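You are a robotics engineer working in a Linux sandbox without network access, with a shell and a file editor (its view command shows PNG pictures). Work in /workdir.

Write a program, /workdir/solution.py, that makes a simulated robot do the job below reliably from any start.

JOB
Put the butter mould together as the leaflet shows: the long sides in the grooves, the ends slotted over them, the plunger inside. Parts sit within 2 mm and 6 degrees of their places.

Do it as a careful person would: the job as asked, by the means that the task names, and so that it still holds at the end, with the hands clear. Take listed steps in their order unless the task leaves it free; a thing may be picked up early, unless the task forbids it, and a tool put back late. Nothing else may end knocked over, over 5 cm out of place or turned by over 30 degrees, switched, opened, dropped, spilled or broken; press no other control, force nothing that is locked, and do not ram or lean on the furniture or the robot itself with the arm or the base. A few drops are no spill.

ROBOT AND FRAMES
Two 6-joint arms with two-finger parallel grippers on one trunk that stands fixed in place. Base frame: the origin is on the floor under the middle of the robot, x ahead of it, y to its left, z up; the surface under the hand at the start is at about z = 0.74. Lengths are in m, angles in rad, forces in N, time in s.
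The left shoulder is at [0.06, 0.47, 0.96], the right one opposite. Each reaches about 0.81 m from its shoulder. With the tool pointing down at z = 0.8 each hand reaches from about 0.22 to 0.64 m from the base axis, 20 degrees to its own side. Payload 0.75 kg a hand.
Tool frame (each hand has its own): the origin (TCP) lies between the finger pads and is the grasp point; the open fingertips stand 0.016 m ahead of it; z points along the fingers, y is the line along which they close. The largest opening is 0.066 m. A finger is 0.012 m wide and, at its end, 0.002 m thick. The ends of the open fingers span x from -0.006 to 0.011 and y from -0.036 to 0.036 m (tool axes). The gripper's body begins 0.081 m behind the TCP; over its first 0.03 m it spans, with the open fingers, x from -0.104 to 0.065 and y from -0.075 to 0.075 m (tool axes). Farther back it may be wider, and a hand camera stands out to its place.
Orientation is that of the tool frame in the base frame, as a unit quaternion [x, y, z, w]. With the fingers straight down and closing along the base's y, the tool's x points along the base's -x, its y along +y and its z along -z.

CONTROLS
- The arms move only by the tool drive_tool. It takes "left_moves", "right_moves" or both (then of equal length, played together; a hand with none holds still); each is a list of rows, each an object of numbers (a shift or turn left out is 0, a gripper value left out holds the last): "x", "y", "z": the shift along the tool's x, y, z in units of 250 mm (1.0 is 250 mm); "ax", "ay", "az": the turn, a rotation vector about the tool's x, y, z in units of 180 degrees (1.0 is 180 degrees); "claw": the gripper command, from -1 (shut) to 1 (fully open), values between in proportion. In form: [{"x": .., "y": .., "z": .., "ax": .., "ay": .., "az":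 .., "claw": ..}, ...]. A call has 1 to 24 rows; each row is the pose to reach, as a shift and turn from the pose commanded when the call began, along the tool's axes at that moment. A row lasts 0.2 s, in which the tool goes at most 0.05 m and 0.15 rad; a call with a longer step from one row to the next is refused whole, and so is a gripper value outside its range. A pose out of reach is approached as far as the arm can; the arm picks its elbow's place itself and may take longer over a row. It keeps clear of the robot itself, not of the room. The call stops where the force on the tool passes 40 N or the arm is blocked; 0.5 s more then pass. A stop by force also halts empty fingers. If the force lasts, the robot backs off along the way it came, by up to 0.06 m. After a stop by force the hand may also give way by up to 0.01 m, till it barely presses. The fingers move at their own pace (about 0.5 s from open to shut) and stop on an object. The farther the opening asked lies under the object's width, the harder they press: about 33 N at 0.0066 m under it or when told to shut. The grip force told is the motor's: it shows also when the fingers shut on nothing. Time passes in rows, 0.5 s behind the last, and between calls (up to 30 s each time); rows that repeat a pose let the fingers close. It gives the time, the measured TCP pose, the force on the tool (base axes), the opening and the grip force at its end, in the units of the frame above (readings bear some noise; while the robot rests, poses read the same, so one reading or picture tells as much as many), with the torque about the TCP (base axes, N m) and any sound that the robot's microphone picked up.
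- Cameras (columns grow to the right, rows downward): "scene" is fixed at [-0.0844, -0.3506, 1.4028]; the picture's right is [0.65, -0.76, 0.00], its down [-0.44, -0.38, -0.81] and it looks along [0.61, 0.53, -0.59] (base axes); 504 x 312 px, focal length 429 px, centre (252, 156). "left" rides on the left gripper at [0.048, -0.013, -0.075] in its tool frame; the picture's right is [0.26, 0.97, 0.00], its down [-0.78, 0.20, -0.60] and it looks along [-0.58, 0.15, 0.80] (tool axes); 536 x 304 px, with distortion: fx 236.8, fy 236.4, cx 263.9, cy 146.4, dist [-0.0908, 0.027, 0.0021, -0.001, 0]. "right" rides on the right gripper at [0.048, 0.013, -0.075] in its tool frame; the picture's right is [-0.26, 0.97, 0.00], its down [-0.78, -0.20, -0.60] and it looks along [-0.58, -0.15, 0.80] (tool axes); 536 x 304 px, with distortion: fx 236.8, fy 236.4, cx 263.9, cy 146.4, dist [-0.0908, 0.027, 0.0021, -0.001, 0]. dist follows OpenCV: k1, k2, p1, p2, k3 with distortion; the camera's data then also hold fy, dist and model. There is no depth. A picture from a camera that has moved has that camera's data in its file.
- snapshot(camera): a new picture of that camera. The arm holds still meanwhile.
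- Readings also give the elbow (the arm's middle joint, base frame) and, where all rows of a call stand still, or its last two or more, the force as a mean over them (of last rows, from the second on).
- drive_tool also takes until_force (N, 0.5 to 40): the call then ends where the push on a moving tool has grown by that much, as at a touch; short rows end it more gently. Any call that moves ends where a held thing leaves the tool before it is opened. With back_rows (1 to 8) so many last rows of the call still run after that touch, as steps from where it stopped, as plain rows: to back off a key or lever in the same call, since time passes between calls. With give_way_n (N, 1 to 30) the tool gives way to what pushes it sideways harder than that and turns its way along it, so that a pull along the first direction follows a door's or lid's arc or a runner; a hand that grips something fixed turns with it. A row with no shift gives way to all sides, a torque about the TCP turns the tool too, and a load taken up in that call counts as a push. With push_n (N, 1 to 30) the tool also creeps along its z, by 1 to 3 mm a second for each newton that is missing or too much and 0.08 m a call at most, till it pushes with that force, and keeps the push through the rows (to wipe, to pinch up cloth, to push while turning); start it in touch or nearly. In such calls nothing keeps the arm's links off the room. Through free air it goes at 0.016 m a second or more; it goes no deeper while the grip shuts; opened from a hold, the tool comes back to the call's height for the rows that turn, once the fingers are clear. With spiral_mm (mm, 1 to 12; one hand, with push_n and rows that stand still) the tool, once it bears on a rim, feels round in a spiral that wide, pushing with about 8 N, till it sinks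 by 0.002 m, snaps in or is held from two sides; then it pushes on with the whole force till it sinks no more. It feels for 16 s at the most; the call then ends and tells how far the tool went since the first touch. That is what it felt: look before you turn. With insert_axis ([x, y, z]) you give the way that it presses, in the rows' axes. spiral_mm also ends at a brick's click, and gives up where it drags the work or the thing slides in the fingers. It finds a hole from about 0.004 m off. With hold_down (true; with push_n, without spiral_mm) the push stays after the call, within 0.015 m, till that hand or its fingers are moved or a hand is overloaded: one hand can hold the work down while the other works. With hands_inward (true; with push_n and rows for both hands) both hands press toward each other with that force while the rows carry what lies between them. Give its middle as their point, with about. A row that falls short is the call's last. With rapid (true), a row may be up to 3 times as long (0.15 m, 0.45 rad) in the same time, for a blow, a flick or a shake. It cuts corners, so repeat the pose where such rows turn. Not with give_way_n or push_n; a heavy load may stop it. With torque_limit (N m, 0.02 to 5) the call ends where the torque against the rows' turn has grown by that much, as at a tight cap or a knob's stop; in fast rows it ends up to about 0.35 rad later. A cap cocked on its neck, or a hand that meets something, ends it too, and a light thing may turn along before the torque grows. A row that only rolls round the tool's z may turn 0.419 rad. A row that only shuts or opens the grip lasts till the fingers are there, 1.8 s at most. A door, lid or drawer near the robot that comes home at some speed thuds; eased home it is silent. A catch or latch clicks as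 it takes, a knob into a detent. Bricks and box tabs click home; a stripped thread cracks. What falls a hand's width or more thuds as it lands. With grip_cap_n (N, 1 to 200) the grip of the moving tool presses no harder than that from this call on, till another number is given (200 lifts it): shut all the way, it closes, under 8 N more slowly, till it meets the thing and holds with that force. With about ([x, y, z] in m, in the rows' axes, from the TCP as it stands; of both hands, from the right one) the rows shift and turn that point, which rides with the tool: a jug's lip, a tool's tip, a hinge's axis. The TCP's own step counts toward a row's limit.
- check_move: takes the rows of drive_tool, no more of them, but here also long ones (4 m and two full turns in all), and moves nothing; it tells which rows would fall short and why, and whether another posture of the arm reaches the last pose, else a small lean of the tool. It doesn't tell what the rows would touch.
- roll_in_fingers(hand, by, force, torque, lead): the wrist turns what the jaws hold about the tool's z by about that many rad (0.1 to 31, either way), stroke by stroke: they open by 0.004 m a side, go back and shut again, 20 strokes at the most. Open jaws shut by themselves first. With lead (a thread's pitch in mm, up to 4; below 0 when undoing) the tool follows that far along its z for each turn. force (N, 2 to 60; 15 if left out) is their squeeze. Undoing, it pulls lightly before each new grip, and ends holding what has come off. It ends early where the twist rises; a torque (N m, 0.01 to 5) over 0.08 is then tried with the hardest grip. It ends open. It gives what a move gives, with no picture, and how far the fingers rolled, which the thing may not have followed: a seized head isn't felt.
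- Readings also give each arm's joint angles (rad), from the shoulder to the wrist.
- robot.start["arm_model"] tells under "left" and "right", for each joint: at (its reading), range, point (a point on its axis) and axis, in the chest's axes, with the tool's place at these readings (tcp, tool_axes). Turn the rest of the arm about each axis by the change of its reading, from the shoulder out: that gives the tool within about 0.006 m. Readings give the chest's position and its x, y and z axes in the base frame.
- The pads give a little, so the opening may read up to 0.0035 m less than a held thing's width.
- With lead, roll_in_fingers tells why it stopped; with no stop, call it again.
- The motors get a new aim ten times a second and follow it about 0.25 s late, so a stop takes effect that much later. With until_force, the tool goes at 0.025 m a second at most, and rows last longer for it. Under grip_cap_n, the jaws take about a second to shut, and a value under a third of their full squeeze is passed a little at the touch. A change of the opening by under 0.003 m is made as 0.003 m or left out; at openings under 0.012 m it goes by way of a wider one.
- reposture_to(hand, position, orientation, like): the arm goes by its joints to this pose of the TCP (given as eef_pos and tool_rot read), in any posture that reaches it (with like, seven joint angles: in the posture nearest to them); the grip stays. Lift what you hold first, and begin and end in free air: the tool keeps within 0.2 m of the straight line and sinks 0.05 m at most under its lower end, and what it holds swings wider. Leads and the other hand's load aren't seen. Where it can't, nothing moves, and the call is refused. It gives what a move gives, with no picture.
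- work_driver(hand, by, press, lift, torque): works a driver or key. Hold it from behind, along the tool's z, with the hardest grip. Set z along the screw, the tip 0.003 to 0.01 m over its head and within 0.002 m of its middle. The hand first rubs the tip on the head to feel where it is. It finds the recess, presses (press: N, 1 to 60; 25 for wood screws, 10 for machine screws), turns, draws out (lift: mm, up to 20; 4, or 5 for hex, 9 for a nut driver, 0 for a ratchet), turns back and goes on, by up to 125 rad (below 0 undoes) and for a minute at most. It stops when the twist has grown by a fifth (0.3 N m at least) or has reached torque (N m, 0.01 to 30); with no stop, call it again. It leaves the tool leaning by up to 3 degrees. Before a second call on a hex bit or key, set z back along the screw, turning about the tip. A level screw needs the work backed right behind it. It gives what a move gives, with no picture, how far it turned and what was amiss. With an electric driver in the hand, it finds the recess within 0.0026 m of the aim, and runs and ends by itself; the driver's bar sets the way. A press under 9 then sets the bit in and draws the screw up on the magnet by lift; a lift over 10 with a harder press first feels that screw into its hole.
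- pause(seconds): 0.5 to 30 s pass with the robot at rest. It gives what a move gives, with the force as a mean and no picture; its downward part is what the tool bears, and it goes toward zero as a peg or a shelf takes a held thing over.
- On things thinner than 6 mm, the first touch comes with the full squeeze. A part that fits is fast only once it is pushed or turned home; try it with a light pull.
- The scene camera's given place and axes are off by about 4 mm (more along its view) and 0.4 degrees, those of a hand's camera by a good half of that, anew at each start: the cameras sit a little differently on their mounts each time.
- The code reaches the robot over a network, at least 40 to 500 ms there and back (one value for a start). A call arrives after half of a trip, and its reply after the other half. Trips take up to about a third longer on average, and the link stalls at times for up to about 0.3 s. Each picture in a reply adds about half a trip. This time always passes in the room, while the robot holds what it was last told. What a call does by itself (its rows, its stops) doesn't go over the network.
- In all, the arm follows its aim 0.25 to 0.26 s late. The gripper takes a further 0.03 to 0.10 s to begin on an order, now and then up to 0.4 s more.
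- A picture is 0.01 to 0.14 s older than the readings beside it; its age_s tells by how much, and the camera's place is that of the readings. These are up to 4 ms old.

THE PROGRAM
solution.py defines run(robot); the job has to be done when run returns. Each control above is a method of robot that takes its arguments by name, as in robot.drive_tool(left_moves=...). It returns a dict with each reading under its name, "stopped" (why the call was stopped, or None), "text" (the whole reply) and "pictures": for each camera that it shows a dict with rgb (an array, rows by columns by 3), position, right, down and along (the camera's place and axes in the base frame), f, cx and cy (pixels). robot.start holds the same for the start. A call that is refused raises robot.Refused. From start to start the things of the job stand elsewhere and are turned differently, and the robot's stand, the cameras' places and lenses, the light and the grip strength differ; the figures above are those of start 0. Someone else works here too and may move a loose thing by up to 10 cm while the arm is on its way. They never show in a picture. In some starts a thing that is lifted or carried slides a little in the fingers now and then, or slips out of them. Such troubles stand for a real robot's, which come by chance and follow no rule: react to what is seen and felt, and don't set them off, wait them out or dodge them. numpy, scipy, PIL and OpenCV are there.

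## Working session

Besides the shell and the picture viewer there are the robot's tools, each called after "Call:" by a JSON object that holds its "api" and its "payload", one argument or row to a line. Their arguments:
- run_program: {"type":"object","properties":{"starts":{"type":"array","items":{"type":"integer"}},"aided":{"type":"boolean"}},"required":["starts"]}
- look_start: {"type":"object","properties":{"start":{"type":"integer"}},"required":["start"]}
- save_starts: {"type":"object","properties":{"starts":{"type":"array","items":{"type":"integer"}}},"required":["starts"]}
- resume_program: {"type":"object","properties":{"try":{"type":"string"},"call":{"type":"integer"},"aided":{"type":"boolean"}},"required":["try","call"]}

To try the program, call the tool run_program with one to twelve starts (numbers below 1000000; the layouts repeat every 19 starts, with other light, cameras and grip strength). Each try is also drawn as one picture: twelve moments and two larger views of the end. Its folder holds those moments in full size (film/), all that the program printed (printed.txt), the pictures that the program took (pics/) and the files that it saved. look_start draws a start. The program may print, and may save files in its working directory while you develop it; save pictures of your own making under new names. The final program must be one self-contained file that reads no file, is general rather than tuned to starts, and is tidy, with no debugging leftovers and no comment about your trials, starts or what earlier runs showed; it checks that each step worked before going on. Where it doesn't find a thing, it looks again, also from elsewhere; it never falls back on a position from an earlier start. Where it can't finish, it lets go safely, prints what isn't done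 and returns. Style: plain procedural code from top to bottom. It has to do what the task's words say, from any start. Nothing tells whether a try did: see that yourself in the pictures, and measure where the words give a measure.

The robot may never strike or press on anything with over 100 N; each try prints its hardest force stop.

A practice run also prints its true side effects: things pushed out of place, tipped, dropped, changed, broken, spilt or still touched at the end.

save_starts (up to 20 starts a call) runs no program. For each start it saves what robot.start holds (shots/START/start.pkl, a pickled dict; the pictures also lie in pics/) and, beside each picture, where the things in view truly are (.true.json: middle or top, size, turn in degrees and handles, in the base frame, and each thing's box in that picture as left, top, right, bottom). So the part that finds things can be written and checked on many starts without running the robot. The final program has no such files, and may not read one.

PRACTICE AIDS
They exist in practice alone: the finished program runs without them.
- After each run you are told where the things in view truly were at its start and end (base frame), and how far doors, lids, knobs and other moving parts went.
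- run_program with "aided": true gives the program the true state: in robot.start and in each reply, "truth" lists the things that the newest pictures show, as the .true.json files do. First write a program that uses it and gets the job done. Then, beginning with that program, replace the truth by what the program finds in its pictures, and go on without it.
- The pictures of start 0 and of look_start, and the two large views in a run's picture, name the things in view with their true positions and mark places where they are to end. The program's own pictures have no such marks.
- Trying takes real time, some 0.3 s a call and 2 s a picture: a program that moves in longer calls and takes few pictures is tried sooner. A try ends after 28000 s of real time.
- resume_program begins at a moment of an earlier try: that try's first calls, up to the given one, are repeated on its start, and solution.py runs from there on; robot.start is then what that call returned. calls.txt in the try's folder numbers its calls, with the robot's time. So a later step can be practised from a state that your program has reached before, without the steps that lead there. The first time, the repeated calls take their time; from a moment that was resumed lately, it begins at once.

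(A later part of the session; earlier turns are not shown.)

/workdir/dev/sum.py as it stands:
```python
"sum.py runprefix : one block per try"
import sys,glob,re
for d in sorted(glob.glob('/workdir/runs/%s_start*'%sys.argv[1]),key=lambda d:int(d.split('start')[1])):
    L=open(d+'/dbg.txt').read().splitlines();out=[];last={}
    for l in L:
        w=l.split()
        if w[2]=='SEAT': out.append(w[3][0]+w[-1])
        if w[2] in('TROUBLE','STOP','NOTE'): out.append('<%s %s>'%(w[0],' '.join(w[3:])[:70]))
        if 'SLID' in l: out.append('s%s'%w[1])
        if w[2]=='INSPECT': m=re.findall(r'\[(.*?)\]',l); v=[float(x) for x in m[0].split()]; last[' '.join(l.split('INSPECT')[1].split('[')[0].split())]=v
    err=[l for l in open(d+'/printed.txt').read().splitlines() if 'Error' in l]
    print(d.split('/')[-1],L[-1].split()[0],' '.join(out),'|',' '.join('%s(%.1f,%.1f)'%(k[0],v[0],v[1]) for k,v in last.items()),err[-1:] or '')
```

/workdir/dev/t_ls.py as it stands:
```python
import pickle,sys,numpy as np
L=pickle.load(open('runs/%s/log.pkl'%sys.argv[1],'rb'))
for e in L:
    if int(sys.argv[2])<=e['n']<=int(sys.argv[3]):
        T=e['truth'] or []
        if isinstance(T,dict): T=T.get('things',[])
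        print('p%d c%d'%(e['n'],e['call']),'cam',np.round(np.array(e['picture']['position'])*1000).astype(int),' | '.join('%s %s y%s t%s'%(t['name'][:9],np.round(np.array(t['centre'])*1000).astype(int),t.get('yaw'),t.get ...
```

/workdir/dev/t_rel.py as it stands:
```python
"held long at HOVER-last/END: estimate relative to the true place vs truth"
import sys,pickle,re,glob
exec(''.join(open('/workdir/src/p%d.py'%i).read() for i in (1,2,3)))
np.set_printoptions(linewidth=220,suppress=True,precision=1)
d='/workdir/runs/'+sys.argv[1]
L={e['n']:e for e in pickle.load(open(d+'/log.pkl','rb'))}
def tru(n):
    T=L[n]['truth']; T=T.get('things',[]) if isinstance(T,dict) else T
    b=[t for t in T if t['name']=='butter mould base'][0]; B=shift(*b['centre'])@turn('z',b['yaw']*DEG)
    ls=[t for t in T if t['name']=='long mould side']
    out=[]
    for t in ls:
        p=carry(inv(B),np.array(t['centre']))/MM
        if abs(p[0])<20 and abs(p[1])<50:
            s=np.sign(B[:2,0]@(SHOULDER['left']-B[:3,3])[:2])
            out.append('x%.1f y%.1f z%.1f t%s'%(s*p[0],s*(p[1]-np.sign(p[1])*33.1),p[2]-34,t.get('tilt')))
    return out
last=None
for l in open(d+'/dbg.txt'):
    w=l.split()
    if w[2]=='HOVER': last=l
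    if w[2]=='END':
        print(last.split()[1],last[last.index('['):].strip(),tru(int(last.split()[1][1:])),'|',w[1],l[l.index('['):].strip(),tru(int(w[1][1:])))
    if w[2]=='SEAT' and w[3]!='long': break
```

```bash
cd /workdir; cat dev/t_truth.py; python dev/t_ls.py 035_start48 28 52 short | cut -c1-220; grep -n "GRIP\|CHECKPOINT\|sight right" runs/035_start48/dbg.txt | sed -n 1,60p | cut -c1-170 | grep -A14 "fetch end 1"
```

```text
"t_truth.py run a b : true poses in base frame per picture"
import sys,pickle
exec(open('/workdir/src/p1.py').read())
L={e['n']:e for e in pickle.load(open('/workdir/runs/'+sys.argv[1]+'/log.pkl','rb'))}
for n in range(int(sys.argv[2]),int(sys.argv[3])+1):
    T=L[n]['truth'];tb=[t for t in T if t['name']=='butter mould base']
    if not tb: continue
    B=shift(*tb[0]['centre'])@turn('z',tb[0]['yaw']*DEG)@shift(z=-.011)
    print(n,'B',np.round(np.array(tb[0]['centre'])*1e3)[:2],' '.join('%s%s t%d'%(t['name'][0],np.round(carry(inv(B),np.array(t['centre']))*1e3).astype(int),t['tilt']) for t in T if ('mould' in t['name'] and 'base' not in t['name']) and norm(np.array(t['centre'])[:2]-B[:2,3])<.13))
p28 c85 cam [480 203 970] short mou [ 567 -191  774] y27.0 t0 | short mou [ 593 -240  774] y27.0 t0
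p29 c88 cam [394  42 968] short mou [ 567 -191  774] y27.0 t0 | short mou [ 593 -240  774] y27.0 t0
p30 c92 cam [ 479 -238  983] short mou [ 567 -191  774] y27.0 t0 | short mou [ 593 -240  774] y27.0 t0
p31 c94 cam [ 519 -195  913] short mou [ 567 -191  774] y27.0 t0 | short mou [ 593 -240  774] y27.0 t0
p32 c96 cam [ 517 -193  849] short mou [ 567 -191  774] y27.0 t0 | short mou [ 593 -240  774] y27.0 t0
p33 c99 cam [ 518 -196  885] short mou [ 567 -193  811] y27.0 t0 | short mou [ 591 -238  775] y27.0 t14
p34 c101 cam [258 -83 881] short mou [295 -52 807] y62.0 t0 | short mou [ 591 -238  775] y27.0 t14
p35 c110 cam [231  37 983] short mou [295 -54 766] y63.0 t0 | short mou [ 591 -238  775] y27.0 t14
p36 c112 cam [312  -1 918] short mou [295 -54 766] y63.0 t0 | short mou [ 591 -238  775] y27.0 t14
p37 c114 cam [315  -1 852] short mou [295 -54 766] y63.0 t0 | short mou [ 591 -238  775] y27.0 t14
p38 c117 cam [314  -1 890] short mou [294 -53 806] y63.0 t0 | short mou [ 591 -238  775] y27.0 t14
p39 c119 cam [422 232 992] short mou [453 197 905] y124.0 t1 | short mou [ 591 -238  775] y27.0 t14
p40 c121 cam [423 224 947] short mou [456 187 862] y124.0 t0 | short mou [ 591 -238  775] y27.0 t14
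p41 c123 cam [451 182 930] short mou [483 145 844] y124.0 t1 | short mou [ 591 -238  775] y27.0 t14
p42 c125 cam [452 181 930] short mou [484 144 844] y124.0 t0 | short mou [ 591 -238  775] y27.0 t14
p43 c127 cam [452 182 930] short mou [484 145 844] y124.0 t0 | short mou [ 591 -238  775] y27.0 t14
p44 c129 cam [452 182 928] short mou [484 145 843] y124.0 t0 | short mou [ 591 -238  775] y27.0 t14
p45 c131 cam [452 181 930] short mou [485 145 845] y124.0 t1 | short mou [ 591 -238  775] y27.0 t14
p46 c137 cam [452 181 910] short mou [485 144 825] y124.0 t1 | short mou [ 591 -238  775] y27.0 t14
p47 c139 cam [452 181 906] short mou [485 144 821] y124.0 t1 | short mou [ 591 -238  775] y27.0 t14
p48 c152 cam [453 182 874] short mou [486 145 789] y124.0 t0 | short mou [ 591 -238  775] y27.0 t14
p49 c157 cam [479 203 971] short mou [486 145 788] y124.0 t0 | short mou [ 591 -238  775] y27.0 t14
p50 c160 cam [392  42 968] short mou [486 145 788] y124.0 t0 | short mou [ 591 -238  775] y27.0 t14
p51 c164 cam [ 474 -230  976] short mou [486 145 788] y124.0 t0 | short mou [ 591 -238  775] y27.0 t14
p52 c166 cam [ 498 -314 1034] short mou [486 145 788] y124.0 t0 | short mou [ 591 -238  775] y27.0 t14
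79:c88 p29 CHECKPOINT fetch end 1
80:c88 p29 CHECKPOINT take end 1
81:c92 p30 sight right end rack ok fits 1 m0.99 s204 z1.9 moved [-1.8 3.5 -0.0 | -0.00 -0.00 -1.26]
83:c92 p30 GRIP end 1 right [0.0 0.0 34.6 | 0.00 180.00 0.00] at [570.6 -192.0 748.0 | -0.00 -0.00 24.96]
84:c94 p31 sight right end rack ok fits 1 m0.96 s167 z1.5 moved [-1.6 -0.7 -0.0 | 0.00 -0.00 0.65]
85:c96 p32 sight right end rack ok fits 1 m0.93 s187 z1.5 moved [0.7 -0.0 -0.0 | -0.00 -0.00 -0.26]
88:c106 p34 CHECKPOINT take end 1
90:c110 p35 GRIP end 1 left [0.0 0.0 34.6 | 180.00 0.00 0.00] at [301.4 -54.7 740.0 | -0.00 -0.00 62.14]
94:c117 p38 CHECKPOINT fit_in end 1
141:c155 p48 CHECKPOINT inspect
150:c160 p50 CHECKPOINT fetch end 2
151:c160 p50 CHECKPOINT take end 2
152:c164 p51 sight right end rack FAILED fits 5 m0.49 s74 z0.7 moved [0.0 -0.0 0.0 | -0.00 -0.00 -0.00]
153:c166 p52 sight right end rack FAILED fits 5 m0.42 s42 z0.1 moved [0.0 -0.0 0.0 | -0.00 -0.00 -0.00]
154:c168 p53 sight right end rack FAILED fits 5 m0.49 s41 z1.0 moved [0.0 -0.0 0.0 | -0.00 -0.00 -0.00]
```

Call:
{"api": "run_program", "payload": {
  "starts": [100,101,102,103,104,105,106,107,108,109,110,111],
  "aided": true
}}

```text
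start 100: the program ran to its end; ended at 724 s after 415 calls; force stops 0; side effects: none; picture: runs/038_start100/film.png
truly, at the start (base frame, m): butter mould base middle [0.536, 0.156, 0.751], turned -108.0 degrees; long mould side middle [0.557, 0.538, 0.778], turned 29.0 degrees; short mould end middle [0.603, -0.221, 0.774], turned -13.0 degrees; long mould side middle [0.584, 0.489, 0.778], turned 29.0 degrees; short mould end middle [0.591, -0.276, 0.774], turned -13.0 degrees; butter mould plunger middle [0.535, 0.386, 0.783], turned 3.0 degrees; draining block middle [0.597, -0.249, 0.75], turned -103.0 degrees; new flame crown middle [0.55, -0.48, 0.747], turned -90.0 degrees
truly, at the end (base frame, m): butter mould base middle [0.49, 0.161, 0.751], turned -109.0 degrees; long mould side middle [0.458, 0.171, 0.785], turned -109.0 degrees; short mould end middle [0.471, 0.108, 0.788], turned 161.0 degrees; long mould side middle [0.521, 0.149, 0.785], turned -109.0 degrees; short mould end middle [0.507, 0.212, 0.788], turned 161.0 degrees; butter mould plunger middle [0.489, 0.16, 0.805], turned 71.0 degrees; knurled brass nut middle [0.51, -0.6, 0.746], turned -90.0 degrees; new flame crown middle [0.55, -0.48, 0.747], turned -90.0 degrees; burnt flame crown middle [0.51, -0.69, 0.747], turned -90.0 degrees; pan support middle [0.65, -0.61, 0.759], turned -90.0 degrees; draining block middle [0.596, -0.25, 0.75], turned -102.0 degrees; enamel burner cap middle [0.69, -0.47, 0.744], turned -90.0 degrees
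Trouble: the base has moved
Trouble: the base has moved
The mould is together.
cpu 26 s, pictures 133

start 101: the program ran to its end; ended at 521 s after 275 calls; force stops 0; side effects: none; picture: runs/038_start101/film.png
truly, at the start (base frame, m): butter mould base middle [0.525, 0.199, 0.751], turned -125.0 degrees; long mould side middle [0.45, 0.672, 0.778], turned -27.0 degrees; short mould end middle [0.459, 0.014, 0.774], turned -7.0 degrees; long mould side middle [0.424, 0.622, 0.778], turned -27.0 degrees; short mould end middle [0.453, -0.041, 0.774], turned -7.0 degrees; butter mould plunger middle [0.483, 0.459, 0.783], turned 157.0 degrees; draining block middle [0.456, -0.013, 0.75], turned -97.0 degrees; leaflet middle [0.79, 0.179, 0.873], turned -84.0 degrees; draining block middle [0.437, 0.647, 0.75], turned -117.0 degrees
truly, at the end (base frame, m): butter mould base middle [0.525, 0.198, 0.751], turned -125.0 degrees; long mould side middle [0.552, 0.179, 0.785], turned 55.0 degrees; short mould end middle [0.493, 0.153, 0.788], turned -35.0 degrees; long mould side middle [0.498, 0.217, 0.785], turned 55.0 degrees; short mould end middle [0.556, 0.243, 0.788], turned 145.0 degrees; butter mould plunger middle [0.525, 0.198, 0.805], turned 55.0 degrees; draining block middle [0.436, 0.646, 0.75], turned -117.0 degrees
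The mould is together.
cpu 29 s, pictures 90

start 102: the program ran to its end; ended at 581 s after 340 calls; force stops 0; side effects: none; picture: runs/038_start102/film.png
truly, at the start (base frame, m): butter mould base middle [0.492, 0.083, 0.751], turned -16.0 degrees; long mould side middle [0.585, 0.498, 0.778], turned 39.0 degrees; short mould end middle [0.561, -0.131, 0.774], turned -7.0 degrees; long mould side middle [0.62, 0.455, 0.778], turned 39.0 degrees; short mould end middle [0.554, -0.187, 0.774], turned -7.0 degrees; butter mould plunger middle [0.511, 0.23, 0.783], turned -9.0 degrees; draining block middle [0.558, -0.159, 0.75], turned -97.0 degrees
truly, at the end (base frame, m): butter mould base middle [0.43, 0.113, 0.751], turned -14.0 degrees; long mould side middle [0.439, 0.145, 0.785], turned -14.0 degrees; short mould end middle [0.377, 0.127, 0.789], turned 76.0 degrees; long mould side middle [0.422, 0.081, 0.785], turned -14.0 degrees; short mould end middle [0.484, 0.099, 0.788], turned 76.0 degrees; butter mould plunger middle [0.429, 0.113, 0.805], turned -14.0 degrees; new flame crown middle [0.55, -0.48, 0.747], turned -90.0 degrees; knurled brass nut middle [0.51, -0.6, 0.746], turned -90.0 degrees; burnt flame crown middle [0.51, -0.69, 0.747], turned -90.0 degrees; pan support middle [0.65, -0.61, 0.759], turned -90.0 degrees; enamel burner cap middle [0.69, -0.47, 0.744], turned -90.0 degrees
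The mould is together.
cpu 21 s, pictures 109

start 103: the program ran to its end; ended at 582 s after 286 calls; force stops 0; side effects: none; picture: runs/038_start103/film.png
truly, at the start (base frame, m): butter mould base middle [0.484, 0.12, 0.751], turned -153.0 degrees; long mould side middle [0.539, 0.702, 0.778], turned -17.0 degrees; short mould end middle [0.618, -0.075, 0.774], turned -2.0 degrees; long mould side middle [0.522, 0.648, 0.778], turned -17.0 degrees; short mould end middle [0.616, -0.131, 0.774], turned -2.0 degrees; butter mould plunger middle [0.458, 0.489, 0.783], turned 179.0 degrees; leaflet middle [0.793, 0.259, 0.873], turned -83.0 degrees; new flame crown middle [0.5, -0.33, 0.747], turned -90.0 degrees
truly, at the end (base frame, m): butter mould base middle [0.472, 0.129, 0.751], turned -153.0 degrees; long mould side middle [0.486, 0.099, 0.785], turned 27.0 degrees; short mould end middle [0.422, 0.104, 0.788], turned 117.0 degrees; long mould side middle [0.456, 0.158, 0.785], turned 27.0 degrees; short mould end middle [0.521, 0.154, 0.789], turned 117.0 degrees; butter mould plunger middle [0.472, 0.129, 0.805], turned 27.0 degrees; knurled brass nut middle [0.46, -0.45, 0.746], turned -90.0 degrees; burnt flame crown middle [0.46, -0.54, 0.747], turned -90.0 degrees; new flame crown middle [0.5, -0.33, 0.747], turned -90.0 degrees; pan support middle [0.6, -0.46, 0.759], turned -90.0 degrees; enamel burner cap middle [0.64, -0.32, 0.744], turned -90.0 degrees
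The mould is together.
cpu 22 s, pictures 90

start 104: the program ran to its end; ended at 493 s after 263 calls; force stops 0; side effects: none; picture: runs/038_start104/film.png
truly, at the start (base frame, m): butter mould base middle [0.489, 0.155, 0.751], turned 54.0 degrees; long mould side middle [0.425, 0.592, 0.778], turned 20.0 degrees; short mould end middle [0.537, -0.049, 0.774], turned -24.0 degrees; long mould side middle [0.444, 0.539, 0.778], turned 20.0 degrees; short mould end middle [0.515, -0.101, 0.774], turned -24.0 degrees; butter mould plunger middle [0.519, 0.343, 0.783], turned 169.0 degrees; draining block middle [0.526, -0.075, 0.75], turned -114.0 degrees; new flame crown middle [0.5, -0.33, 0.747], turned -90.0 degrees; enamel burner cap middle [0.64, -0.32, 0.744], turned -90.0 degrees; knurled brass nut middle [0.46, -0.45, 0.746], turned -90.0 degrees; leaflet middle [0.752, 0.222, 0.873], turned -92.0 degrees; pan support middle [0.6, -0.46, 0.759], turned -90.0 degrees
truly, at the end (base frame, m): butter mould base middle [0.488, 0.156, 0.751], turned 53.0 degrees; long mould side middle [0.462, 0.176, 0.785], turned -127.0 degrees; short mould end middle [0.455, 0.113, 0.788], turned -37.0 degrees; long mould side middle [0.514, 0.136, 0.785], turned -127.0 degrees; short mould end middle [0.521, 0.201, 0.788], turned 143.0 degrees; butter mould plunger middle [0.488, 0.157, 0.805], turned -127.0 degrees; knurled brass nut middle [0.46, -0.45, 0.746], turned -90.0 degrees; burnt flame crown middle [0.46, -0.54, 0.747], turned -90.0 degrees; pan support middle [0.6, -0.46, 0.759], turned -90.0 degrees
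The mould is together.
cpu 32 s, pictures 80

start 105: the program ran to its end; ended at 540 s after 308 calls; force stops 0; side effects: none; picture: runs/038_start105/film.png
truly, at the start (base frame, m): butter mould base middle [0.496, 0.063, 0.751], turned -146.0 degrees; long mould side middle [0.527, 0.551, 0.778], turned -23.0 degrees; short mould end middle [0.567, -0.191, 0.774], turned 27.0 degrees; long mould side middle [0.505, 0.5, 0.778], turned -23.0 degrees; short mould end middle [0.593, -0.24, 0.774], turned 27.0 degrees; butter mould plunger middle [0.535, 0.374, 0.783], turned -118.0 degrees; draining block middle [0.58, -0.215, 0.75], turned -63.0 degrees; new flame crown middle [0.5, -0.43, 0.747], turned -90.0 degrees; enamel burner cap middle [0.64, -0.42, 0.744], turned -90.0 degrees; knurled brass nut middle [0.46, -0.55, 0.746], turned -90.0 degrees
truly, at the end (base frame, m): butter mould base middle [0.439, 0.114, 0.751], turned -146.0 degrees; long mould side middle [0.457, 0.086, 0.785], turned 34.0 degrees; short mould end middle [0.485, 0.145, 0.788], turned 124.0 degrees; long mould side middle [0.42, 0.141, 0.785], turned 34.0 degrees; short mould end middle [0.393, 0.083, 0.788], turned 124.0 degrees; butter mould plunger middle [0.439, 0.114, 0.805], turned -146.0 degrees; knurled brass nut middle [0.46, -0.55, 0.746], turned -90.0 degrees; new flame crown middle [0.5, -0.43, 0.747], turned -90.0 degrees; burnt flame crown middle [0.46, -0.64, 0.747], turned -90.0 degrees; pan support middle [0.6, -0.56, 0.759], turned -90.0 degrees; enamel burner cap middle [0.64, -0.42, 0.744], turned -90.0 degrees; draining block middle [0.58, -0.216, 0.75], turned -63.0 degrees
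The mould is together.
cpu 20 s, pictures 95

start 106: the program ran to its end; ended at 910 s after 521 calls; force stops 0; side effects: none; picture: runs/038_start106/film.png
truly, at the start (base frame, m): butter mould base middle [0.52, 0.123, 0.751], turned -150.0 degrees; long mould side middle [0.534, 0.541, 0.778], turned 15.0 degrees; short mould end middle [0.631, -0.07, 0.774], turned -24.0 degrees; long mould side middle [0.549, 0.487, 0.778], turned 15.0 degrees; short mould end middle [0.608, -0.121, 0.774], turned -24.0 degrees; butter mould plunger middle [0.549, 0.365, 0.783], turned 3.0 degrees; draining block middle [0.62, -0.096, 0.75], turned -114.0 degrees
truly, at the end (base frame, m): butter mould base middle [0.431, 0.11, 0.751], turned -151.0 degrees; long mould side middle [0.414, 0.139, 0.785], turned 29.0 degrees; short mould end middle [0.382, 0.083, 0.789], turned 119.0 degrees; long mould side middle [0.447, 0.081, 0.785], turned 29.0 degrees; short mould end middle [0.479, 0.137, 0.788], turned 119.0 degrees; butter mould plunger middle [0.43, 0.111, 0.805], turned 29.0 degrees; knurled brass nut middle [0.46, -0.55, 0.746], turned -90.0 degrees; new flame crown middle [0.5, -0.43, 0.747], turned -90.0 degrees; burnt flame crown middle [0.46, -0.64, 0.747], turned -90.0 degrees; pan support middle [0.6, -0.56, 0.759], turned -90.0 degrees; enamel burner cap middle [0.64, -0.42, 0.744], turned -90.0 degrees
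Trouble: the base has moved
Trouble: the long 1 didn't go in
The mould is together.
cpu 33 s, pictures 165

start 107: the program ran to its end; ended at 476 s after 295 calls; force stops 0; side effects: none; picture: runs/038_start107/film.png
truly, at the start (base frame, m): butter mould base middle [0.52, 0.154, 0.751], turned 99.0 degrees; long mould side middle [0.473, 0.693, 0.778], turned 6.0 degrees; short mould end middle [0.478, -0.038, 0.774], turned 7.0 degrees; long mould side middle [0.48, 0.637, 0.778], turned 6.0 degrees; short mould end middle [0.484, -0.094, 0.774], turned 7.0 degrees; butter mould plunger middle [0.515, 0.467, 0.783], turned -138.0 degrees; draining block middle [0.481, -0.066, 0.75], turned -83.0 degrees
truly, at the end (base frame, m): butter mould base middle [0.473, 0.186, 0.751], turned 99.0 degrees; long mould side middle [0.44, 0.181, 0.785], turned -81.0 degrees; short mould end middle [0.464, 0.241, 0.788], turned -171.0 degrees; long mould side middle [0.505, 0.192, 0.785], turned -81.0 degrees; short mould end middle [0.481, 0.132, 0.789], turned -171.0 degrees; butter mould plunger middle [0.472, 0.187, 0.805], turned -81.0 degrees; knurled brass nut middle [0.46, -0.45, 0.746], turned -90.0 degrees; burnt flame crown middle [0.46, -0.54, 0.747], turned -90.0 degrees; new flame crown middle [0.5, -0.33, 0.747], turned -90.0 degrees; pan support middle [0.6, -0.46, 0.759], turned -90.0 degrees; enamel burner cap middle [0.64, -0.32, 0.744], turned -90.0 degrees
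The mould is together.
cpu 21 s, pictures 89

start 108: the program ran to its end; ended at 565 s after 318 calls; force stops 0; side effects: none; picture: runs/038_start108/film.png
truly, at the start (base frame, m): butter mould base middle [0.511, 0.136, 0.751], turned 108.0 degrees; long mould side middle [0.57, 0.561, 0.778], turned 3.0 degrees; short mould end middle [0.421, -0.092, 0.774], turned 20.0 degrees; long mould side middle [0.573, 0.505, 0.778], turned 3.0 degrees; short mould end middle [0.44, -0.144, 0.774], turned 20.0 degrees; butter mould plunger middle [0.521, 0.329, 0.783], turned -73.0 degrees; draining block middle [0.431, -0.118, 0.75], turned -70.0 degrees; new flame crown middle [0.5, -0.43, 0.747], turned -90.0 degrees; enamel burner cap middle [0.64, -0.42, 0.744], turned -90.0 degrees; knurled brass nut middle [0.46, -0.55, 0.746], turned -90.0 degrees
truly, at the end (base frame, m): butter mould base middle [0.441, 0.134, 0.751], turned 109.0 degrees; long mould side middle [0.409, 0.123, 0.785], turned -71.0 degrees; short mould end middle [0.422, 0.186, 0.789], turned -161.0 degrees; long mould side middle [0.472, 0.144, 0.785], turned -71.0 degrees; short mould end middle [0.458, 0.081, 0.788], turned -161.0 degrees; butter mould plunger middle [0.44, 0.134, 0.805], turned -71.0 degrees; knurled brass nut middle [0.46, -0.55, 0.746], turned -90.0 degrees; new flame crown middle [0.5, -0.43, 0.747], turned -90.0 degrees; burnt flame crown middle [0.46, -0.64, 0.747], turned -90.0 degrees; pan support middle [0.6, -0.56, 0.759], turned -90.0 degrees; enamel burner cap middle [0.64, -0.42, 0.744], turned -90.0 degrees; draining block middle [0.431, -0.118, 0.75], turned -70.0 degrees
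The mould is together.
cpu 22 s, pictures 96

start 109: the program ran to its end; ended at 632 s after 308 calls; force stops 0; side effects: none; picture: runs/038_start109/film.png
truly, at the start (base frame, m): butter mould base middle [0.543, 0.162, 0.751], turned 131.0 degrees; long mould side middle [0.606, 0.509, 0.778], turned -20.0 degrees; short mould end middle [0.587, -0.151, 0.774], turned -10.0 degrees; long mould side middle [0.587, 0.456, 0.778], turned -20.0 degrees; short mould end middle [0.578, -0.207, 0.774], turned -10.0 degrees; butter mould plunger middle [0.626, 0.355, 0.783], turned 26.0 degrees; draining block middle [0.582, -0.179, 0.75], turned -100.0 degrees; knurled brass nut middle [0.51, -0.5, 0.746], turned -90.0 degrees; draining block middle [0.597, 0.482, 0.75], turned -110.0 degrees; enamel burner cap middle [0.69, -0.37, 0.744], turned -90.0 degrees
truly, at the end (base frame, m): butter mould base middle [0.484, 0.202, 0.751], turned 131.0 degrees; long mould side middle [0.459, 0.18, 0.785], turned -49.0 degrees; short mould end middle [0.448, 0.243, 0.788], turned -139.0 degrees; long mould side middle [0.509, 0.224, 0.785], turned -49.0 degrees; short mould end middle [0.52, 0.16, 0.788], turned -139.0 degrees; butter mould plunger middle [0.484, 0.201, 0.805], turned 131.0 degrees; knurled brass nut middle [0.51, -0.5, 0.746], turned -90.0 degrees; burnt flame crown middle [0.51, -0.59, 0.747], turned -90.0 degrees; new flame crown middle [0.55, -0.38, 0.747], turned -90.0 degrees; pan support middle [0.65, -0.51, 0.759], turned -90.0 degrees
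The mould is together.
cpu 19 s, pictures 93

start 110: the program ran to its end; ended at 598 s after 294 calls; force stops 0; side effects: none; picture: runs/038_start110/film.png
truly, at the start (base frame, m): butter mould base middle [0.423, 0.073, 0.751], turned -113.0 degrees; long mould side middle [0.706, 0.482, 0.778], turned -38.0 degrees; short mould end middle [0.654, -0.253, 0.774], turned -27.0 degrees; long mould side middle [0.671, 0.438, 0.778], turned -38.0 degrees; short mould end middle [0.629, -0.303, 0.774], turned -27.0 degrees; butter mould plunger middle [0.58, 0.298, 0.783], turned 8.0 degrees; new flame crown middle [0.5, -0.53, 0.747], turned -90.0 degrees; draining block middle [0.641, -0.278, 0.75], turned -117.0 degrees
truly, at the end (base frame, m): butter mould base middle [0.424, 0.072, 0.751], turned -113.0 degrees; long mould side middle [0.454, 0.059, 0.785], turned -113.0 degrees; short mould end middle [0.402, 0.021, 0.788], turned 157.0 degrees; long mould side middle [0.393, 0.085, 0.785], turned -113.0 degrees; short mould end middle [0.445, 0.123, 0.788], turned 157.0 degrees; butter mould plunger middle [0.424, 0.072, 0.805], turned 67.0 degrees; draining block middle [0.687, 0.459, 0.75], turned -128.0 degrees
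The mould is together.
cpu 22 s, pictures 91

start 111: the program ran to its end; ended at 479 s after 302 calls; force stops 0; side effects: none; picture: runs/038_start111/film.png
truly, at the start (base frame, m): butter mould base middle [0.547, 0.162, 0.751], turned 36.0 degrees; long mould side middle [0.532, 0.573, 0.778], turned -25.0 degrees; short mould end middle [0.524, -0.249, 0.774], turned 15.0 degrees; long mould side middle [0.508, 0.522, 0.778], turned -25.0 degrees; short mould end middle [0.539, -0.303, 0.774], turned 15.0 degrees; butter mould plunger middle [0.6, 0.394, 0.783], turned -37.0 degrees; draining block middle [0.532, -0.276, 0.75], turned -75.0 degrees; new flame crown middle [0.55, -0.48, 0.747], turned -90.0 degrees; enamel burner cap middle [0.69, -0.47, 0.744], turned -90.0 degrees; knurled brass nut middle [0.51, -0.6, 0.746], turned -90.0 degrees
truly, at the end (base frame, m): butter mould base middle [0.516, 0.18, 0.751], turned 36.0 degrees; long mould side middle [0.536, 0.154, 0.785], turned 36.0 degrees; short mould end middle [0.471, 0.148, 0.788], turned 126.0 degrees; long mould side middle [0.497, 0.207, 0.785], turned 36.0 degrees; short mould end middle [0.561, 0.213, 0.789], turned 126.0 degrees; butter mould plunger middle [0.516, 0.18, 0.805], turned -144.0 degrees; new flame crown middle [0.55, -0.48, 0.747], turned -90.0 degrees; knurled brass nut middle [0.51, -0.6, 0.746], turned -90.0 degrees; draining block middle [0.531, -0.275, 0.75], turned -75.0 degrees; pan support middle [0.65, -0.61, 0.759], turned -90.0 degrees; enamel burner cap middle [0.69, -0.47, 0.744], turned -90.0 degrees
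The mould is together.
cpu 19 s, pictures 91
```

```bash
cd /workdir; python dev/sum.py 038; python dev/t_fin2.py 038
```

```text
038_start100 c415 <c11 the base has moved> <c29 the base has moved> sp22 l4.4 l4.5 l8.1 l-1.3 l6.4 l6.3 sp63 sp66 l8.1 sp71 l7.6 l0.6 sp87 e26.9 <c273 let slide [-1. 0.66 26.83 0.31 0.09 -0.17]> e-0.0 <c348 true up end 1 [-0.7 1.25 0. ]> p0.7 | l(-0.2,-0.2) l(-0.3,0.1) e(0.2,0.3) e(0.2,0.5) p(-0.5,0.6) 
038_start101 c275 l6.9 l0.1 l0.1 e26.0 <c143 let slide [-0.5 1.03 25.38 0.15 0.61 0.26]> e27.2 <c192 let slide [-0.74 0. 27.01 -0.02 0.18 -0.02]> p0.2 <c255 true up plunger [ 0.38 -1.18 -0. ]> | l(-0.2,-0.6) l(-0.8,-0.1) e(0.2,0.4) e(0.1,0.3) p(-0.1,-0.6) 
038_start102 c340 l1.0 l-0.5 e-0.7 e0.4 p0.1 <c322 true up plunger [-0.62 0.91 0. ]> | l(0.7,0.4) l(0.5,0.2) e(0.4,-1.1) e(0.7,-0.2) p(-0.9,0.3) 
038_start103 c286 l0.3 l0.3 e27.5 <c142 let slide [ 0.56 0.6 27.33 -0.21 0.12 0.01]> e1.3 p-0.3 | l(-0.1,0.1) l(-0.8,0.3) e(0.5,0.1) e(0.6,-0.8) p(0.8,0.0) 
038_start104 c263 sp8 sp12 l-1.5 sp24 l-0.2 e0.1 e0.1 p-0.0 | l(-0.1,-0.6) l(-0.5,0.2) e(0.3,0.4) e(0.3,-0.1) p(0.2,-0.3) 
038_start105 c308 sp10 sp12 l7.2 l0.2 l0.8 e26.1 <c165 let slide [-0.39 1.43 25.82 -0.29 0.33 -0.11]> sp63 e-0.3 p-0.4 <c292 true up plunger [-0.16 -1.16 0. ]> | l(-0.3,-0.1) l(-0.2,0.1) e(0.1,0.2) e(0.5,0.4) p(0.6,0.0) 
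038_start106 c521 <c11 the base has moved> l6.1 l6.1 l4.8 l6.5 l6.2 l5.9 l7.6 l6.1 <c141 the long 1 didn't go in> l6.0 l5.7 l-0.9 l4.8 l-0.0 e-0.2 e25.9 e25.3 e26.3 <c422 let slide [ 0.17 0.32 26.1 0.03 0.19 -0.33]> p0.6 <c476 true up plunger [ 0.94 0.89 -0. ]> <c489 true up plunger [-1.06 -0.84 -0. ]> <c502 true up plunger [-1.17 -0.77 0. ]> | l(-0.3,0.5) l(-0.7,0.1) e(0.2,0.2) e(0.3,0.6) p(-0.6,1.1) 
038_start107 c295 l0.3 l-0.6 e0.3 e0.2 p0.5 | l(-0.5,0.4) l(0.3,0.5) e(0.1,0.6) e(-0.2,-0.4) p(-0.7,0.3) 
038_start108 c318 l4.7 l0.6 l-0.3 e0.5 e0.4 p0.5 | l(0.7,0.5) l(0.4,0.4) e(0.1,-0.9) e(0.0,-0.2) p(0.1,0.8) 
038_start109 c308 l1.0 l0.7 e47.9 e0.2 e0.7 p-0.1 | l(-0.3,-0.2) l(-0.2,-0.3) e(-0.3,-0.2) e(-0.3,0.5) p(0.6,-0.7) 
038_start110 c294 l-1.6 l6.6 sp29 l6.9 l0.6 e0.6 e-0.2 p0.0 | l(-0.4,-0.4) l(-0.1,0.0) e(0.4,0.2) e(0.1,0.4) p(0.3,-0.8) 
038_start111 c302 l6.7 l6.2 l0.5 l0.2 e1.2 sp60 e0.9 p0.1 <c287 true up plunger [1.73 0.33 0. ]> | l(0.7,0.2) l(0.2,0.6) e(0.3,-0.7) e(0.9,-0.6) p(-0.1,0.2) 
long world bias [ 0.24 -0.01  0.11] sd [0.3  0.27 0.13]
end world bias [0.23 0.03 0.29] sd [0.36 0.33 0.27]
plunger world bias [0.5  0.02 0.45] sd [0.51 0.44 0.29]
38_start100 l 0.3/0.3/1.1 | l 0.3/0.5/1.3 | e 0.4/0.6/1.3 | e 0.5/0.7/1.5 | p 0.7/1.2/1.4
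38_start101 l 0.6/0.5/0.1 | l 0.8/1.0/0.1 | e 0.5/0.7/0.6 | e 0.3/0.5/0.4 | p 0.6/0.4/0.0
38_start102 l 0.8/0.6/1.0 | l 0.5/0.3/0.1 | e 1.1/0.9/0.9 | e 0.7/0.6/0.8 | p 1.0/1.4/1.0
38_start103 l 0.2/0.4/1.1 | l 0.9/1.1/1.1 | e 0.5/0.7/0.0 | e 1.0/0.9/1.0 | p 0.8/0.4/0.0
38_start104 l 0.6/0.5/0.4 | l 0.5/0.7/0.4 | e 0.5/0.8/1.1 | e 0.3/0.4/0.9 | p 0.4/0.1/1.0
38_start105 l 0.3/0.5/0.7 | l 0.2/0.5/0.7 | e 0.2/0.5/0.5 | e 0.6/0.9/0.5 | p 0.6/0.3/0.0
38_start106 l 0.6/0.8/0.9 | l 0.7/0.9/0.1 | e 0.3/0.5/0.3 | e 0.7/0.9/0.9 | p 1.2/1.7/1.5
38_start107 l 0.6/0.6/1.1 | l 0.5/0.3/0.4 | e 0.6/0.6/0.6 | e 0.5/0.6/0.8 | p 0.7/0.7/1.4
38_start108 l 0.9/0.7/0.8 | l 0.6/0.4/0.7 | e 0.9/0.8/1.3 | e 0.2/0.2/1.1 | p 0.8/0.3/0.9
38_start109 l 0.3/0.6/0.3 | l 0.4/0.6/0.3 | e 0.4/0.5/0.5 | e 0.5/0.7/0.5 | p 0.9/1.1/1.1
38_start110 l 0.6/0.5/0.5 | l 0.1/0.3/0.4 | e 0.5/0.7/0.6 | e 0.4/0.6/0.6 | p 0.9/0.4/0.0
38_start111 l 0.7/0.6/0.5 | l 0.6/0.7/0.9 | e 0.7/0.6/0.8 | e 1.1/1.1/0.6 | p 0.2/0.7/0.0
```

```bash
cd /workdir; python dev/t_rel.py 038_start106; echo; python dev/t_rel.py 038_start100; grep -n "part long\|GRIP" runs/038_start106/dbg.txt | head -12 | cut -c1-170;  grep -n "SLID" runs/038_start100/dbg.txt | cut -c1-170
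```

```text
p13 [ 0.36  0.25  9.25 -0.26 -0.14  0.22] ['x2.2 y-0.1 z10.0 t1'] | p14 [ 0.1  -0.2   5.87 -0.35 -0.2   0.25] ['x1.8 y1.2 z7.0 t0']
p20 [ 0.63  0.14  9.76 -0.02 -0.21 -0.26] ['x1.3 y0.4 z10.0 t1'] | p21 [ 0.57 -0.57  5.76 -0.23 -0.29 -0.04] ['x1.3 y0.4 z7.0 t0']
p24 [ 0.06 -0.3   9.05 -0.   -0.02  0.02] ['x0.4 y0.9 z10.0 t1'] | p25 [-0.44  0.95  4.67  0.14 -0.09  0.24] ['x0.8 y-0.5 z5.0 t1']
p29 [ 0.8   0.08  9.71  0.21 -0.29 -0.02] ['x2.7 y0.8 z10.0 t1'] | p30 [-0.21  1.16  6.24  0.66 -0.19  0.14] ['x3.5 y0.3 z7.0 t1']
p35 [ 0.07 -0.42  8.9  -0.19 -0.09  0.24] ['x1.8 y1.2 z10.0 t0'] | p36 [-0.2  -0.27  6.08 -0.21 -0.09  0.26] ['x1.8 y1.2 z7.0 t0']
p40 [-0.39  0.09  8.52  0.35 -0.08  0.08] ['x2.2 y-0.1 z9.0 t0'] | p41 [-0.68  0.64  5.77  0.46 -0.07  0.12] ['x2.2 y-0.1 z7.0 t1']
p44 [-0.   -0.35  9.63 -0.12 -0.35 -0.3 ] ['x2.3 y2.1 z10.0 t0'] | p45 [-0.08 -1.29  7.08 -0.19 -0.37 -0.23] ['x1.9 y3.5 z8.0 t0']
p49 [ 0.2   0.2   8.73  0.02  0.02 -0.22] ['x1.3 y0.4 z10.0 t1'] | p50 [-0.08 -0.84  6.03 -0.26 -0.07 -0.12] ['x1.8 y1.2 z7.0 t0']
p55 [ 0.12  0.34  7.44 -0.03 -0.23 -0.18] ['x1.3 y0.4 z8.0 t0'] | p56 [ 0.76  0.1   5.51 -0.27 -0.36 -0.12] ['x1.3 y0.4 z6.0 t0']
p60 [ 0.32  0.07  8.14  0.08 -0.09  0.02] ['x1.3 y0.4 z9.0 t0'] | p61 [ 0.43  0.11  5.54  0.05 -0.15  0.07] ['x1.3 y0.4 z6.0 t0']
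p67 [-0.34  0.57  9.69  0.07 -0.24 -0.2 ] ['x0.4 y0.9 z11.0 t0'] | p68 [-0.85  0.28 -1.   -0.27 -0.09 -0.02] ['x0.4 y0.9 z0.0 t0']
p80 [ 0.46 -0.32 10.13  0.1  -0.31 -0.17] ['x-0.1 y-0.0 z0.0 t0', 'x-0.8 y0.5 z10.0 t0'] | p81 [-0.63  0.05  4.71  0.08 -0.09  0.03] ['x-0.1 y-0.0 z0.0 t0', 'x0.1 y0.0 z5.0 t0']
p83 [ 0.2  -0.03  9.83  0.14 -0.28 -0.06] ['x-0.1 y-0.0 z0.0 t0', 'x0.1 y0.0 z10.0 t0'] | p84 [-0.52 -0.15 -0.26  0.11 -0.18 -0.16] ['x-0.1 y-0.0 z0.0 t0', 'x0.1 y0.0 z0.0 t0']
p99 [-0.21 -0.34 55.   -0.   -0.17 -0.31] ['x-0.1 y-0.0 z0.0 t0', 'x0.1 y0.0 z0.0 t0'] | p102 [-0.15 -0.29 -0.49 -0.57 -0.28 -0.06] ['x0.8 y-0.5 z0.0 t1', 'x0.9 y-0.5 z0.0 t0']

p24 [-0.07  0.45  9.86 -0.08  0.02 -0.23] ['x-0.7 y-1.8 z12.0 t2'] | p25 [-0.16  0.45  4.28 -0.06 -0.1  -0.19] ['x-0.7 y-1.8 z6.0 t2']
p28 [ 0.08  0.14 10.32 -0.12  0.18  0.04] ['x-0.7 y-1.8 z12.0 t2'] | p29 [-0.18  0.44  4.31 -0.18  0.14 -0.03] ['x-0.7 y-1.8 z6.0 t2']
p37 [ 1.57  0.41  9.18 -0.19  0.01  0.03] ['x-3.9 y-1.8 z11.0 t2'] | p38 [ 1.6   2.95  7.92  0.47 -0.11 -0.12] ['x-3.3 y-3.7 z9.0 t1']
p42 [-0.21  0.22  9.62  0.02  0.13 -0.1 ] ['x0.2 y-1.5 z11.0 t2'] | p43 [ 0.99 -0.29 -1.42 -0.19  0.1  -0.19] ['x-1.0 y-0.8 z0.0 t2']
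p54 [ 0.12 -0.15  8.37 -0.15  0.24 -0.24] ['x-1.3 y0.1 z0.0 t0', 'x-1.8 y-0.1 z8.0 t1'] | p55 [-0.12  0.19  5.98 -0.12  0.36 -0.16] ['x-1.3 y0.1 z0.0 t0', 'x-0.9 y0.2 z6.0 t0']
p57 [ 0.56 -0.09  9.75  0.04  0.15 -0.11] ['x-1.3 y0.1 z0.0 t0', 'x-1.8 y-0.1 z10.0 t0'] | p58 [ 0.85 -0.18  6.05 -0.05  0.2  -0.1 ] ['x-1.3 y0.1 z0.0 t0', 'x-1.8 y-0.1 z7.0 t0']
p65 [ 0.4   0.3   9.52 -0.12  0.02  0.23] ['x-1.0 y0.4 z0.0 t0', 'x-2.5 y0.5 z9.0 t1'] | p66 [ 2.5   0.81  4.08 -0.3  -3.05  0.08] ['x-1.0 y0.4 z0.0 t0', 'x-3.5 y0.2 z4.0 t3']
p70 [ 0.37 -0.15 10.08 -0.13  0.15  0.07] ['x-1.0 y0.4 z0.0 t0', 'x-1.6 y0.8 z10.0 t0'] | p71 [ 0.69  0.68  3.96  0.02 -2.79  0.16] ['x-1.0 y0.4 z0.0 t0', 'x-0.3 y0.2 z3.0 t3']
p74 [ 0.24  0.22  9.24 -0.17  0.19 -0.28] ['x-1.0 y0.4 z0.0 t0', 'x-0.3 y0.2 z9.0 t0'] | p75 [ 0.82  0.4   0.38 -0.1   0.17 -0.2 ] ['x-1.0 y0.4 z0.0 t0', 'x-1.3 y-0.1 z0.0 t0']
p89 [-0.01 -0.09 53.82  0.07 -0.14 -0.05] ['x-1.0 y0.4 z0.0 t0', 'x-0.3 y0.2 z0.0 t0'] | p92 [-0.79  0.16 26.83  0.31  0.09 -0.17] ['x-1.0 y0.4 z0.0 t0', 'x-1.3 y-0.1 z0.0 t0']
13:c25 p7 part long 1 ok e0.98 s119 moved [0.0 0.1 -0.0 | 0.09 -0.05 0.01] true-est [3. 5. 0.] tilt 0
14:c25 p7 GRIP long 1 left [-20.0 0.0 42.0 | 0.00 180.00 0.00] at [531.5 536.1 748.0 | 0.00 -0.01 15.50]
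17:c32 p10 part long 1 ok e0.93 s133 moved [1.1 -1.1 0.3 | 0.55 -0.60 0.16] true-est [6. 4. 0.] tilt 1
20:c34 p11 part long 1 ok e0.89 s111 moved [-0.0 0.1 0.1 | 0.13 -0.02 -0.06] true-est [ 9. 10.  1.] tilt 0
22:c36 p12 part long 1 ok e0.91 s107 moved [-0.0 0.0 0.1 | 0.07 0.01 -0.10] true-est [10. 10.  1.] tilt 0
24:c38 p13 part long 1 ok e0.90 s94 moved [-0.0 0.1 0.1 | 0.15 0.01 -0.11] true-est [ 7. 10.  1.] tilt 1
29:c42 p14 part long 1 ok e0.92 s92 moved [-0.0 0.1 -0.0 | 0.11 0.12 -0.23] true-est [8. 9. 1.] tilt 0
33:c44 p15 part long 1 ok e0.91 s101 moved [-0.1 0.0 -0.1 | 0.07 0.14 -0.23] true-est [ 8. 10.  1.] tilt 1
35:c46 p16 part long 1 ok e0.94 s116 moved [-0.1 -0.1 -0.0 | -0.09 0.15 -0.24] true-est [ 8. 10.  1.] tilt 1
38:c50 p17 part long 1 ok e0.92 s102 moved [-0.1 0.0 -0.0 | 0.03 0.14 -0.24] true-est [ 8. 10.  1.] tilt 0
41:c52 p18 part long 1 ok e0.89 s93 moved [-0.1 0.0 -0.1 | 0.04 0.15 -0.26] true-est [8. 9. 1.] tilt 1
44:c54 p19 part long 1 ok e0.92 s115 moved [-0.1 -0.1 -0.0 | -0.12 0.18 -0.24] true-est [8. 9. 1.] tilt 1
39:c71 p22 part long 1 SLID(0.61/69) e0.90 s92 moved [-0.5 0.5 -3.2 | 0.40 0.55 0.17] true-est [-10.  -8.  -2.] tilt 1
172:c183 p63 part long 2 SLID(0.54/59) e0.94 s87 moved [-1.5 0.1 -1.3 | 0.30 2.41 -0.14] true-est [ -4. -12.  -1.] tilt 3
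185:c193 p66 part long 2 SLID(0.65/58) e0.89 s80 moved [1.5 -0.2 1.8 | -0.39 -2.93 0.01] true-est [ -5. -13.   2.] tilt 3
204:c207 p71 part long 2 SLID(0.47/50) e0.94 s70 moved [1.5 -0.3 1.5 | -0.24 -2.95 -0.21] true-est [ -5. -13.   0.] tilt 3
247:c258 p87 part end 2 SLID(0.14/14) e0.83 s63 moved [0.7 -0.0 -10.3 | -0.03 -0.67 -0.20] true-est [ -3.  -8. -10.] tilt 2
```

```bash
cd /workdir; cat dev/ov.py; python dev/ov.py runs/038_start106 1 2.5 10 13
```

```text
"ov.py rundir cols scale n... : pictures with fitted edges (n = picture number, a-b ranges; r suffix raw)"
import sys,pickle
exec(open('/workdir/src/p1.py').read()+open('/workdir/src/p2.py').read())
from PIL import Image
def overlay(e,k=1,raw=False):
    v=make_view(e['picture'])
    if 'fingers' in e: hide_fingers(v,*e['fingers'])
    lin=v['linear']**(1/2.2)*np.array([112,126,98.]);im=np.clip(lin*1.1,0,255).astype(np.uint8)
    if not raw: im[~v['valid']]=im[~v['valid']]//2+np.array([0,0,50],np.uint8)
    im=cv2.resize(im,None,fx=k,fy=k,interpolation=cv2.INTER_CUBIC)
    for f in ([] if raw else e['fits']):
        P=f['fit']['pose'];sh=f['shape'];ch,change,w=visible_edges(v,sh,P,f['others'])
        if not len(ch): continue
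        pts=carry(P,sh['points'][ch]);px=project(v,pts);n,_=edge_normals(v,pts,sh['tangents'][ch]@P[:3,:3].T)
        off,clear=match_edges(v,px,n,change,2.5)
        for p,o,c,ww in zip(px,off,clear,w):
            col=(0,255,255) if c>.3 and abs(o)<1 else (255,0,0) if c>.3 else (255,0,255)
            q=((p+.5)*k-.5).round().astype(int);im[q[1]:q[1]+1+(k>1.4),q[0]:q[0]+1+(k>1.4)]=col
    cv2.putText(im,'p%d c%d '%(e['n'],e['call'])+' '.join('%.2f'%f['fit']['match'] for f in e['fits']),(4,16),0,.5,(255,255,0),1,cv2.LINE_AA)
    return cv2.resize(im,(int(600*k),int(336*k))) if im.shape[1]!=int(600*k) else im
if __name__=='__main__':
    L={e['n']:e for e in pickle.load(open(sys.argv[1]+'/log.pkl','rb'))};cols=int(sys.argv[2]);k=float(sys.argv[3]);ims=[]
    for a in sys.argv[4:]:
        raw=a.endswith('r');a=a.rstrip('r').split('-')
        ims+=[overlay(L[n],k,raw) for n in range(int(a[0]),int(a[-1])+1) if n in L]
    ims=[cv2.resize(i,ims[0].shape[1::-1]) for i in ims]
    while len(ims)%cols: ims.append(ims[0]*0)
    Image.fromarray(np.vstack([np.hstack(ims[i:i+cols]) for i in range(0,len(ims),cols)])).save('/workdir/dev/z1.png')
```

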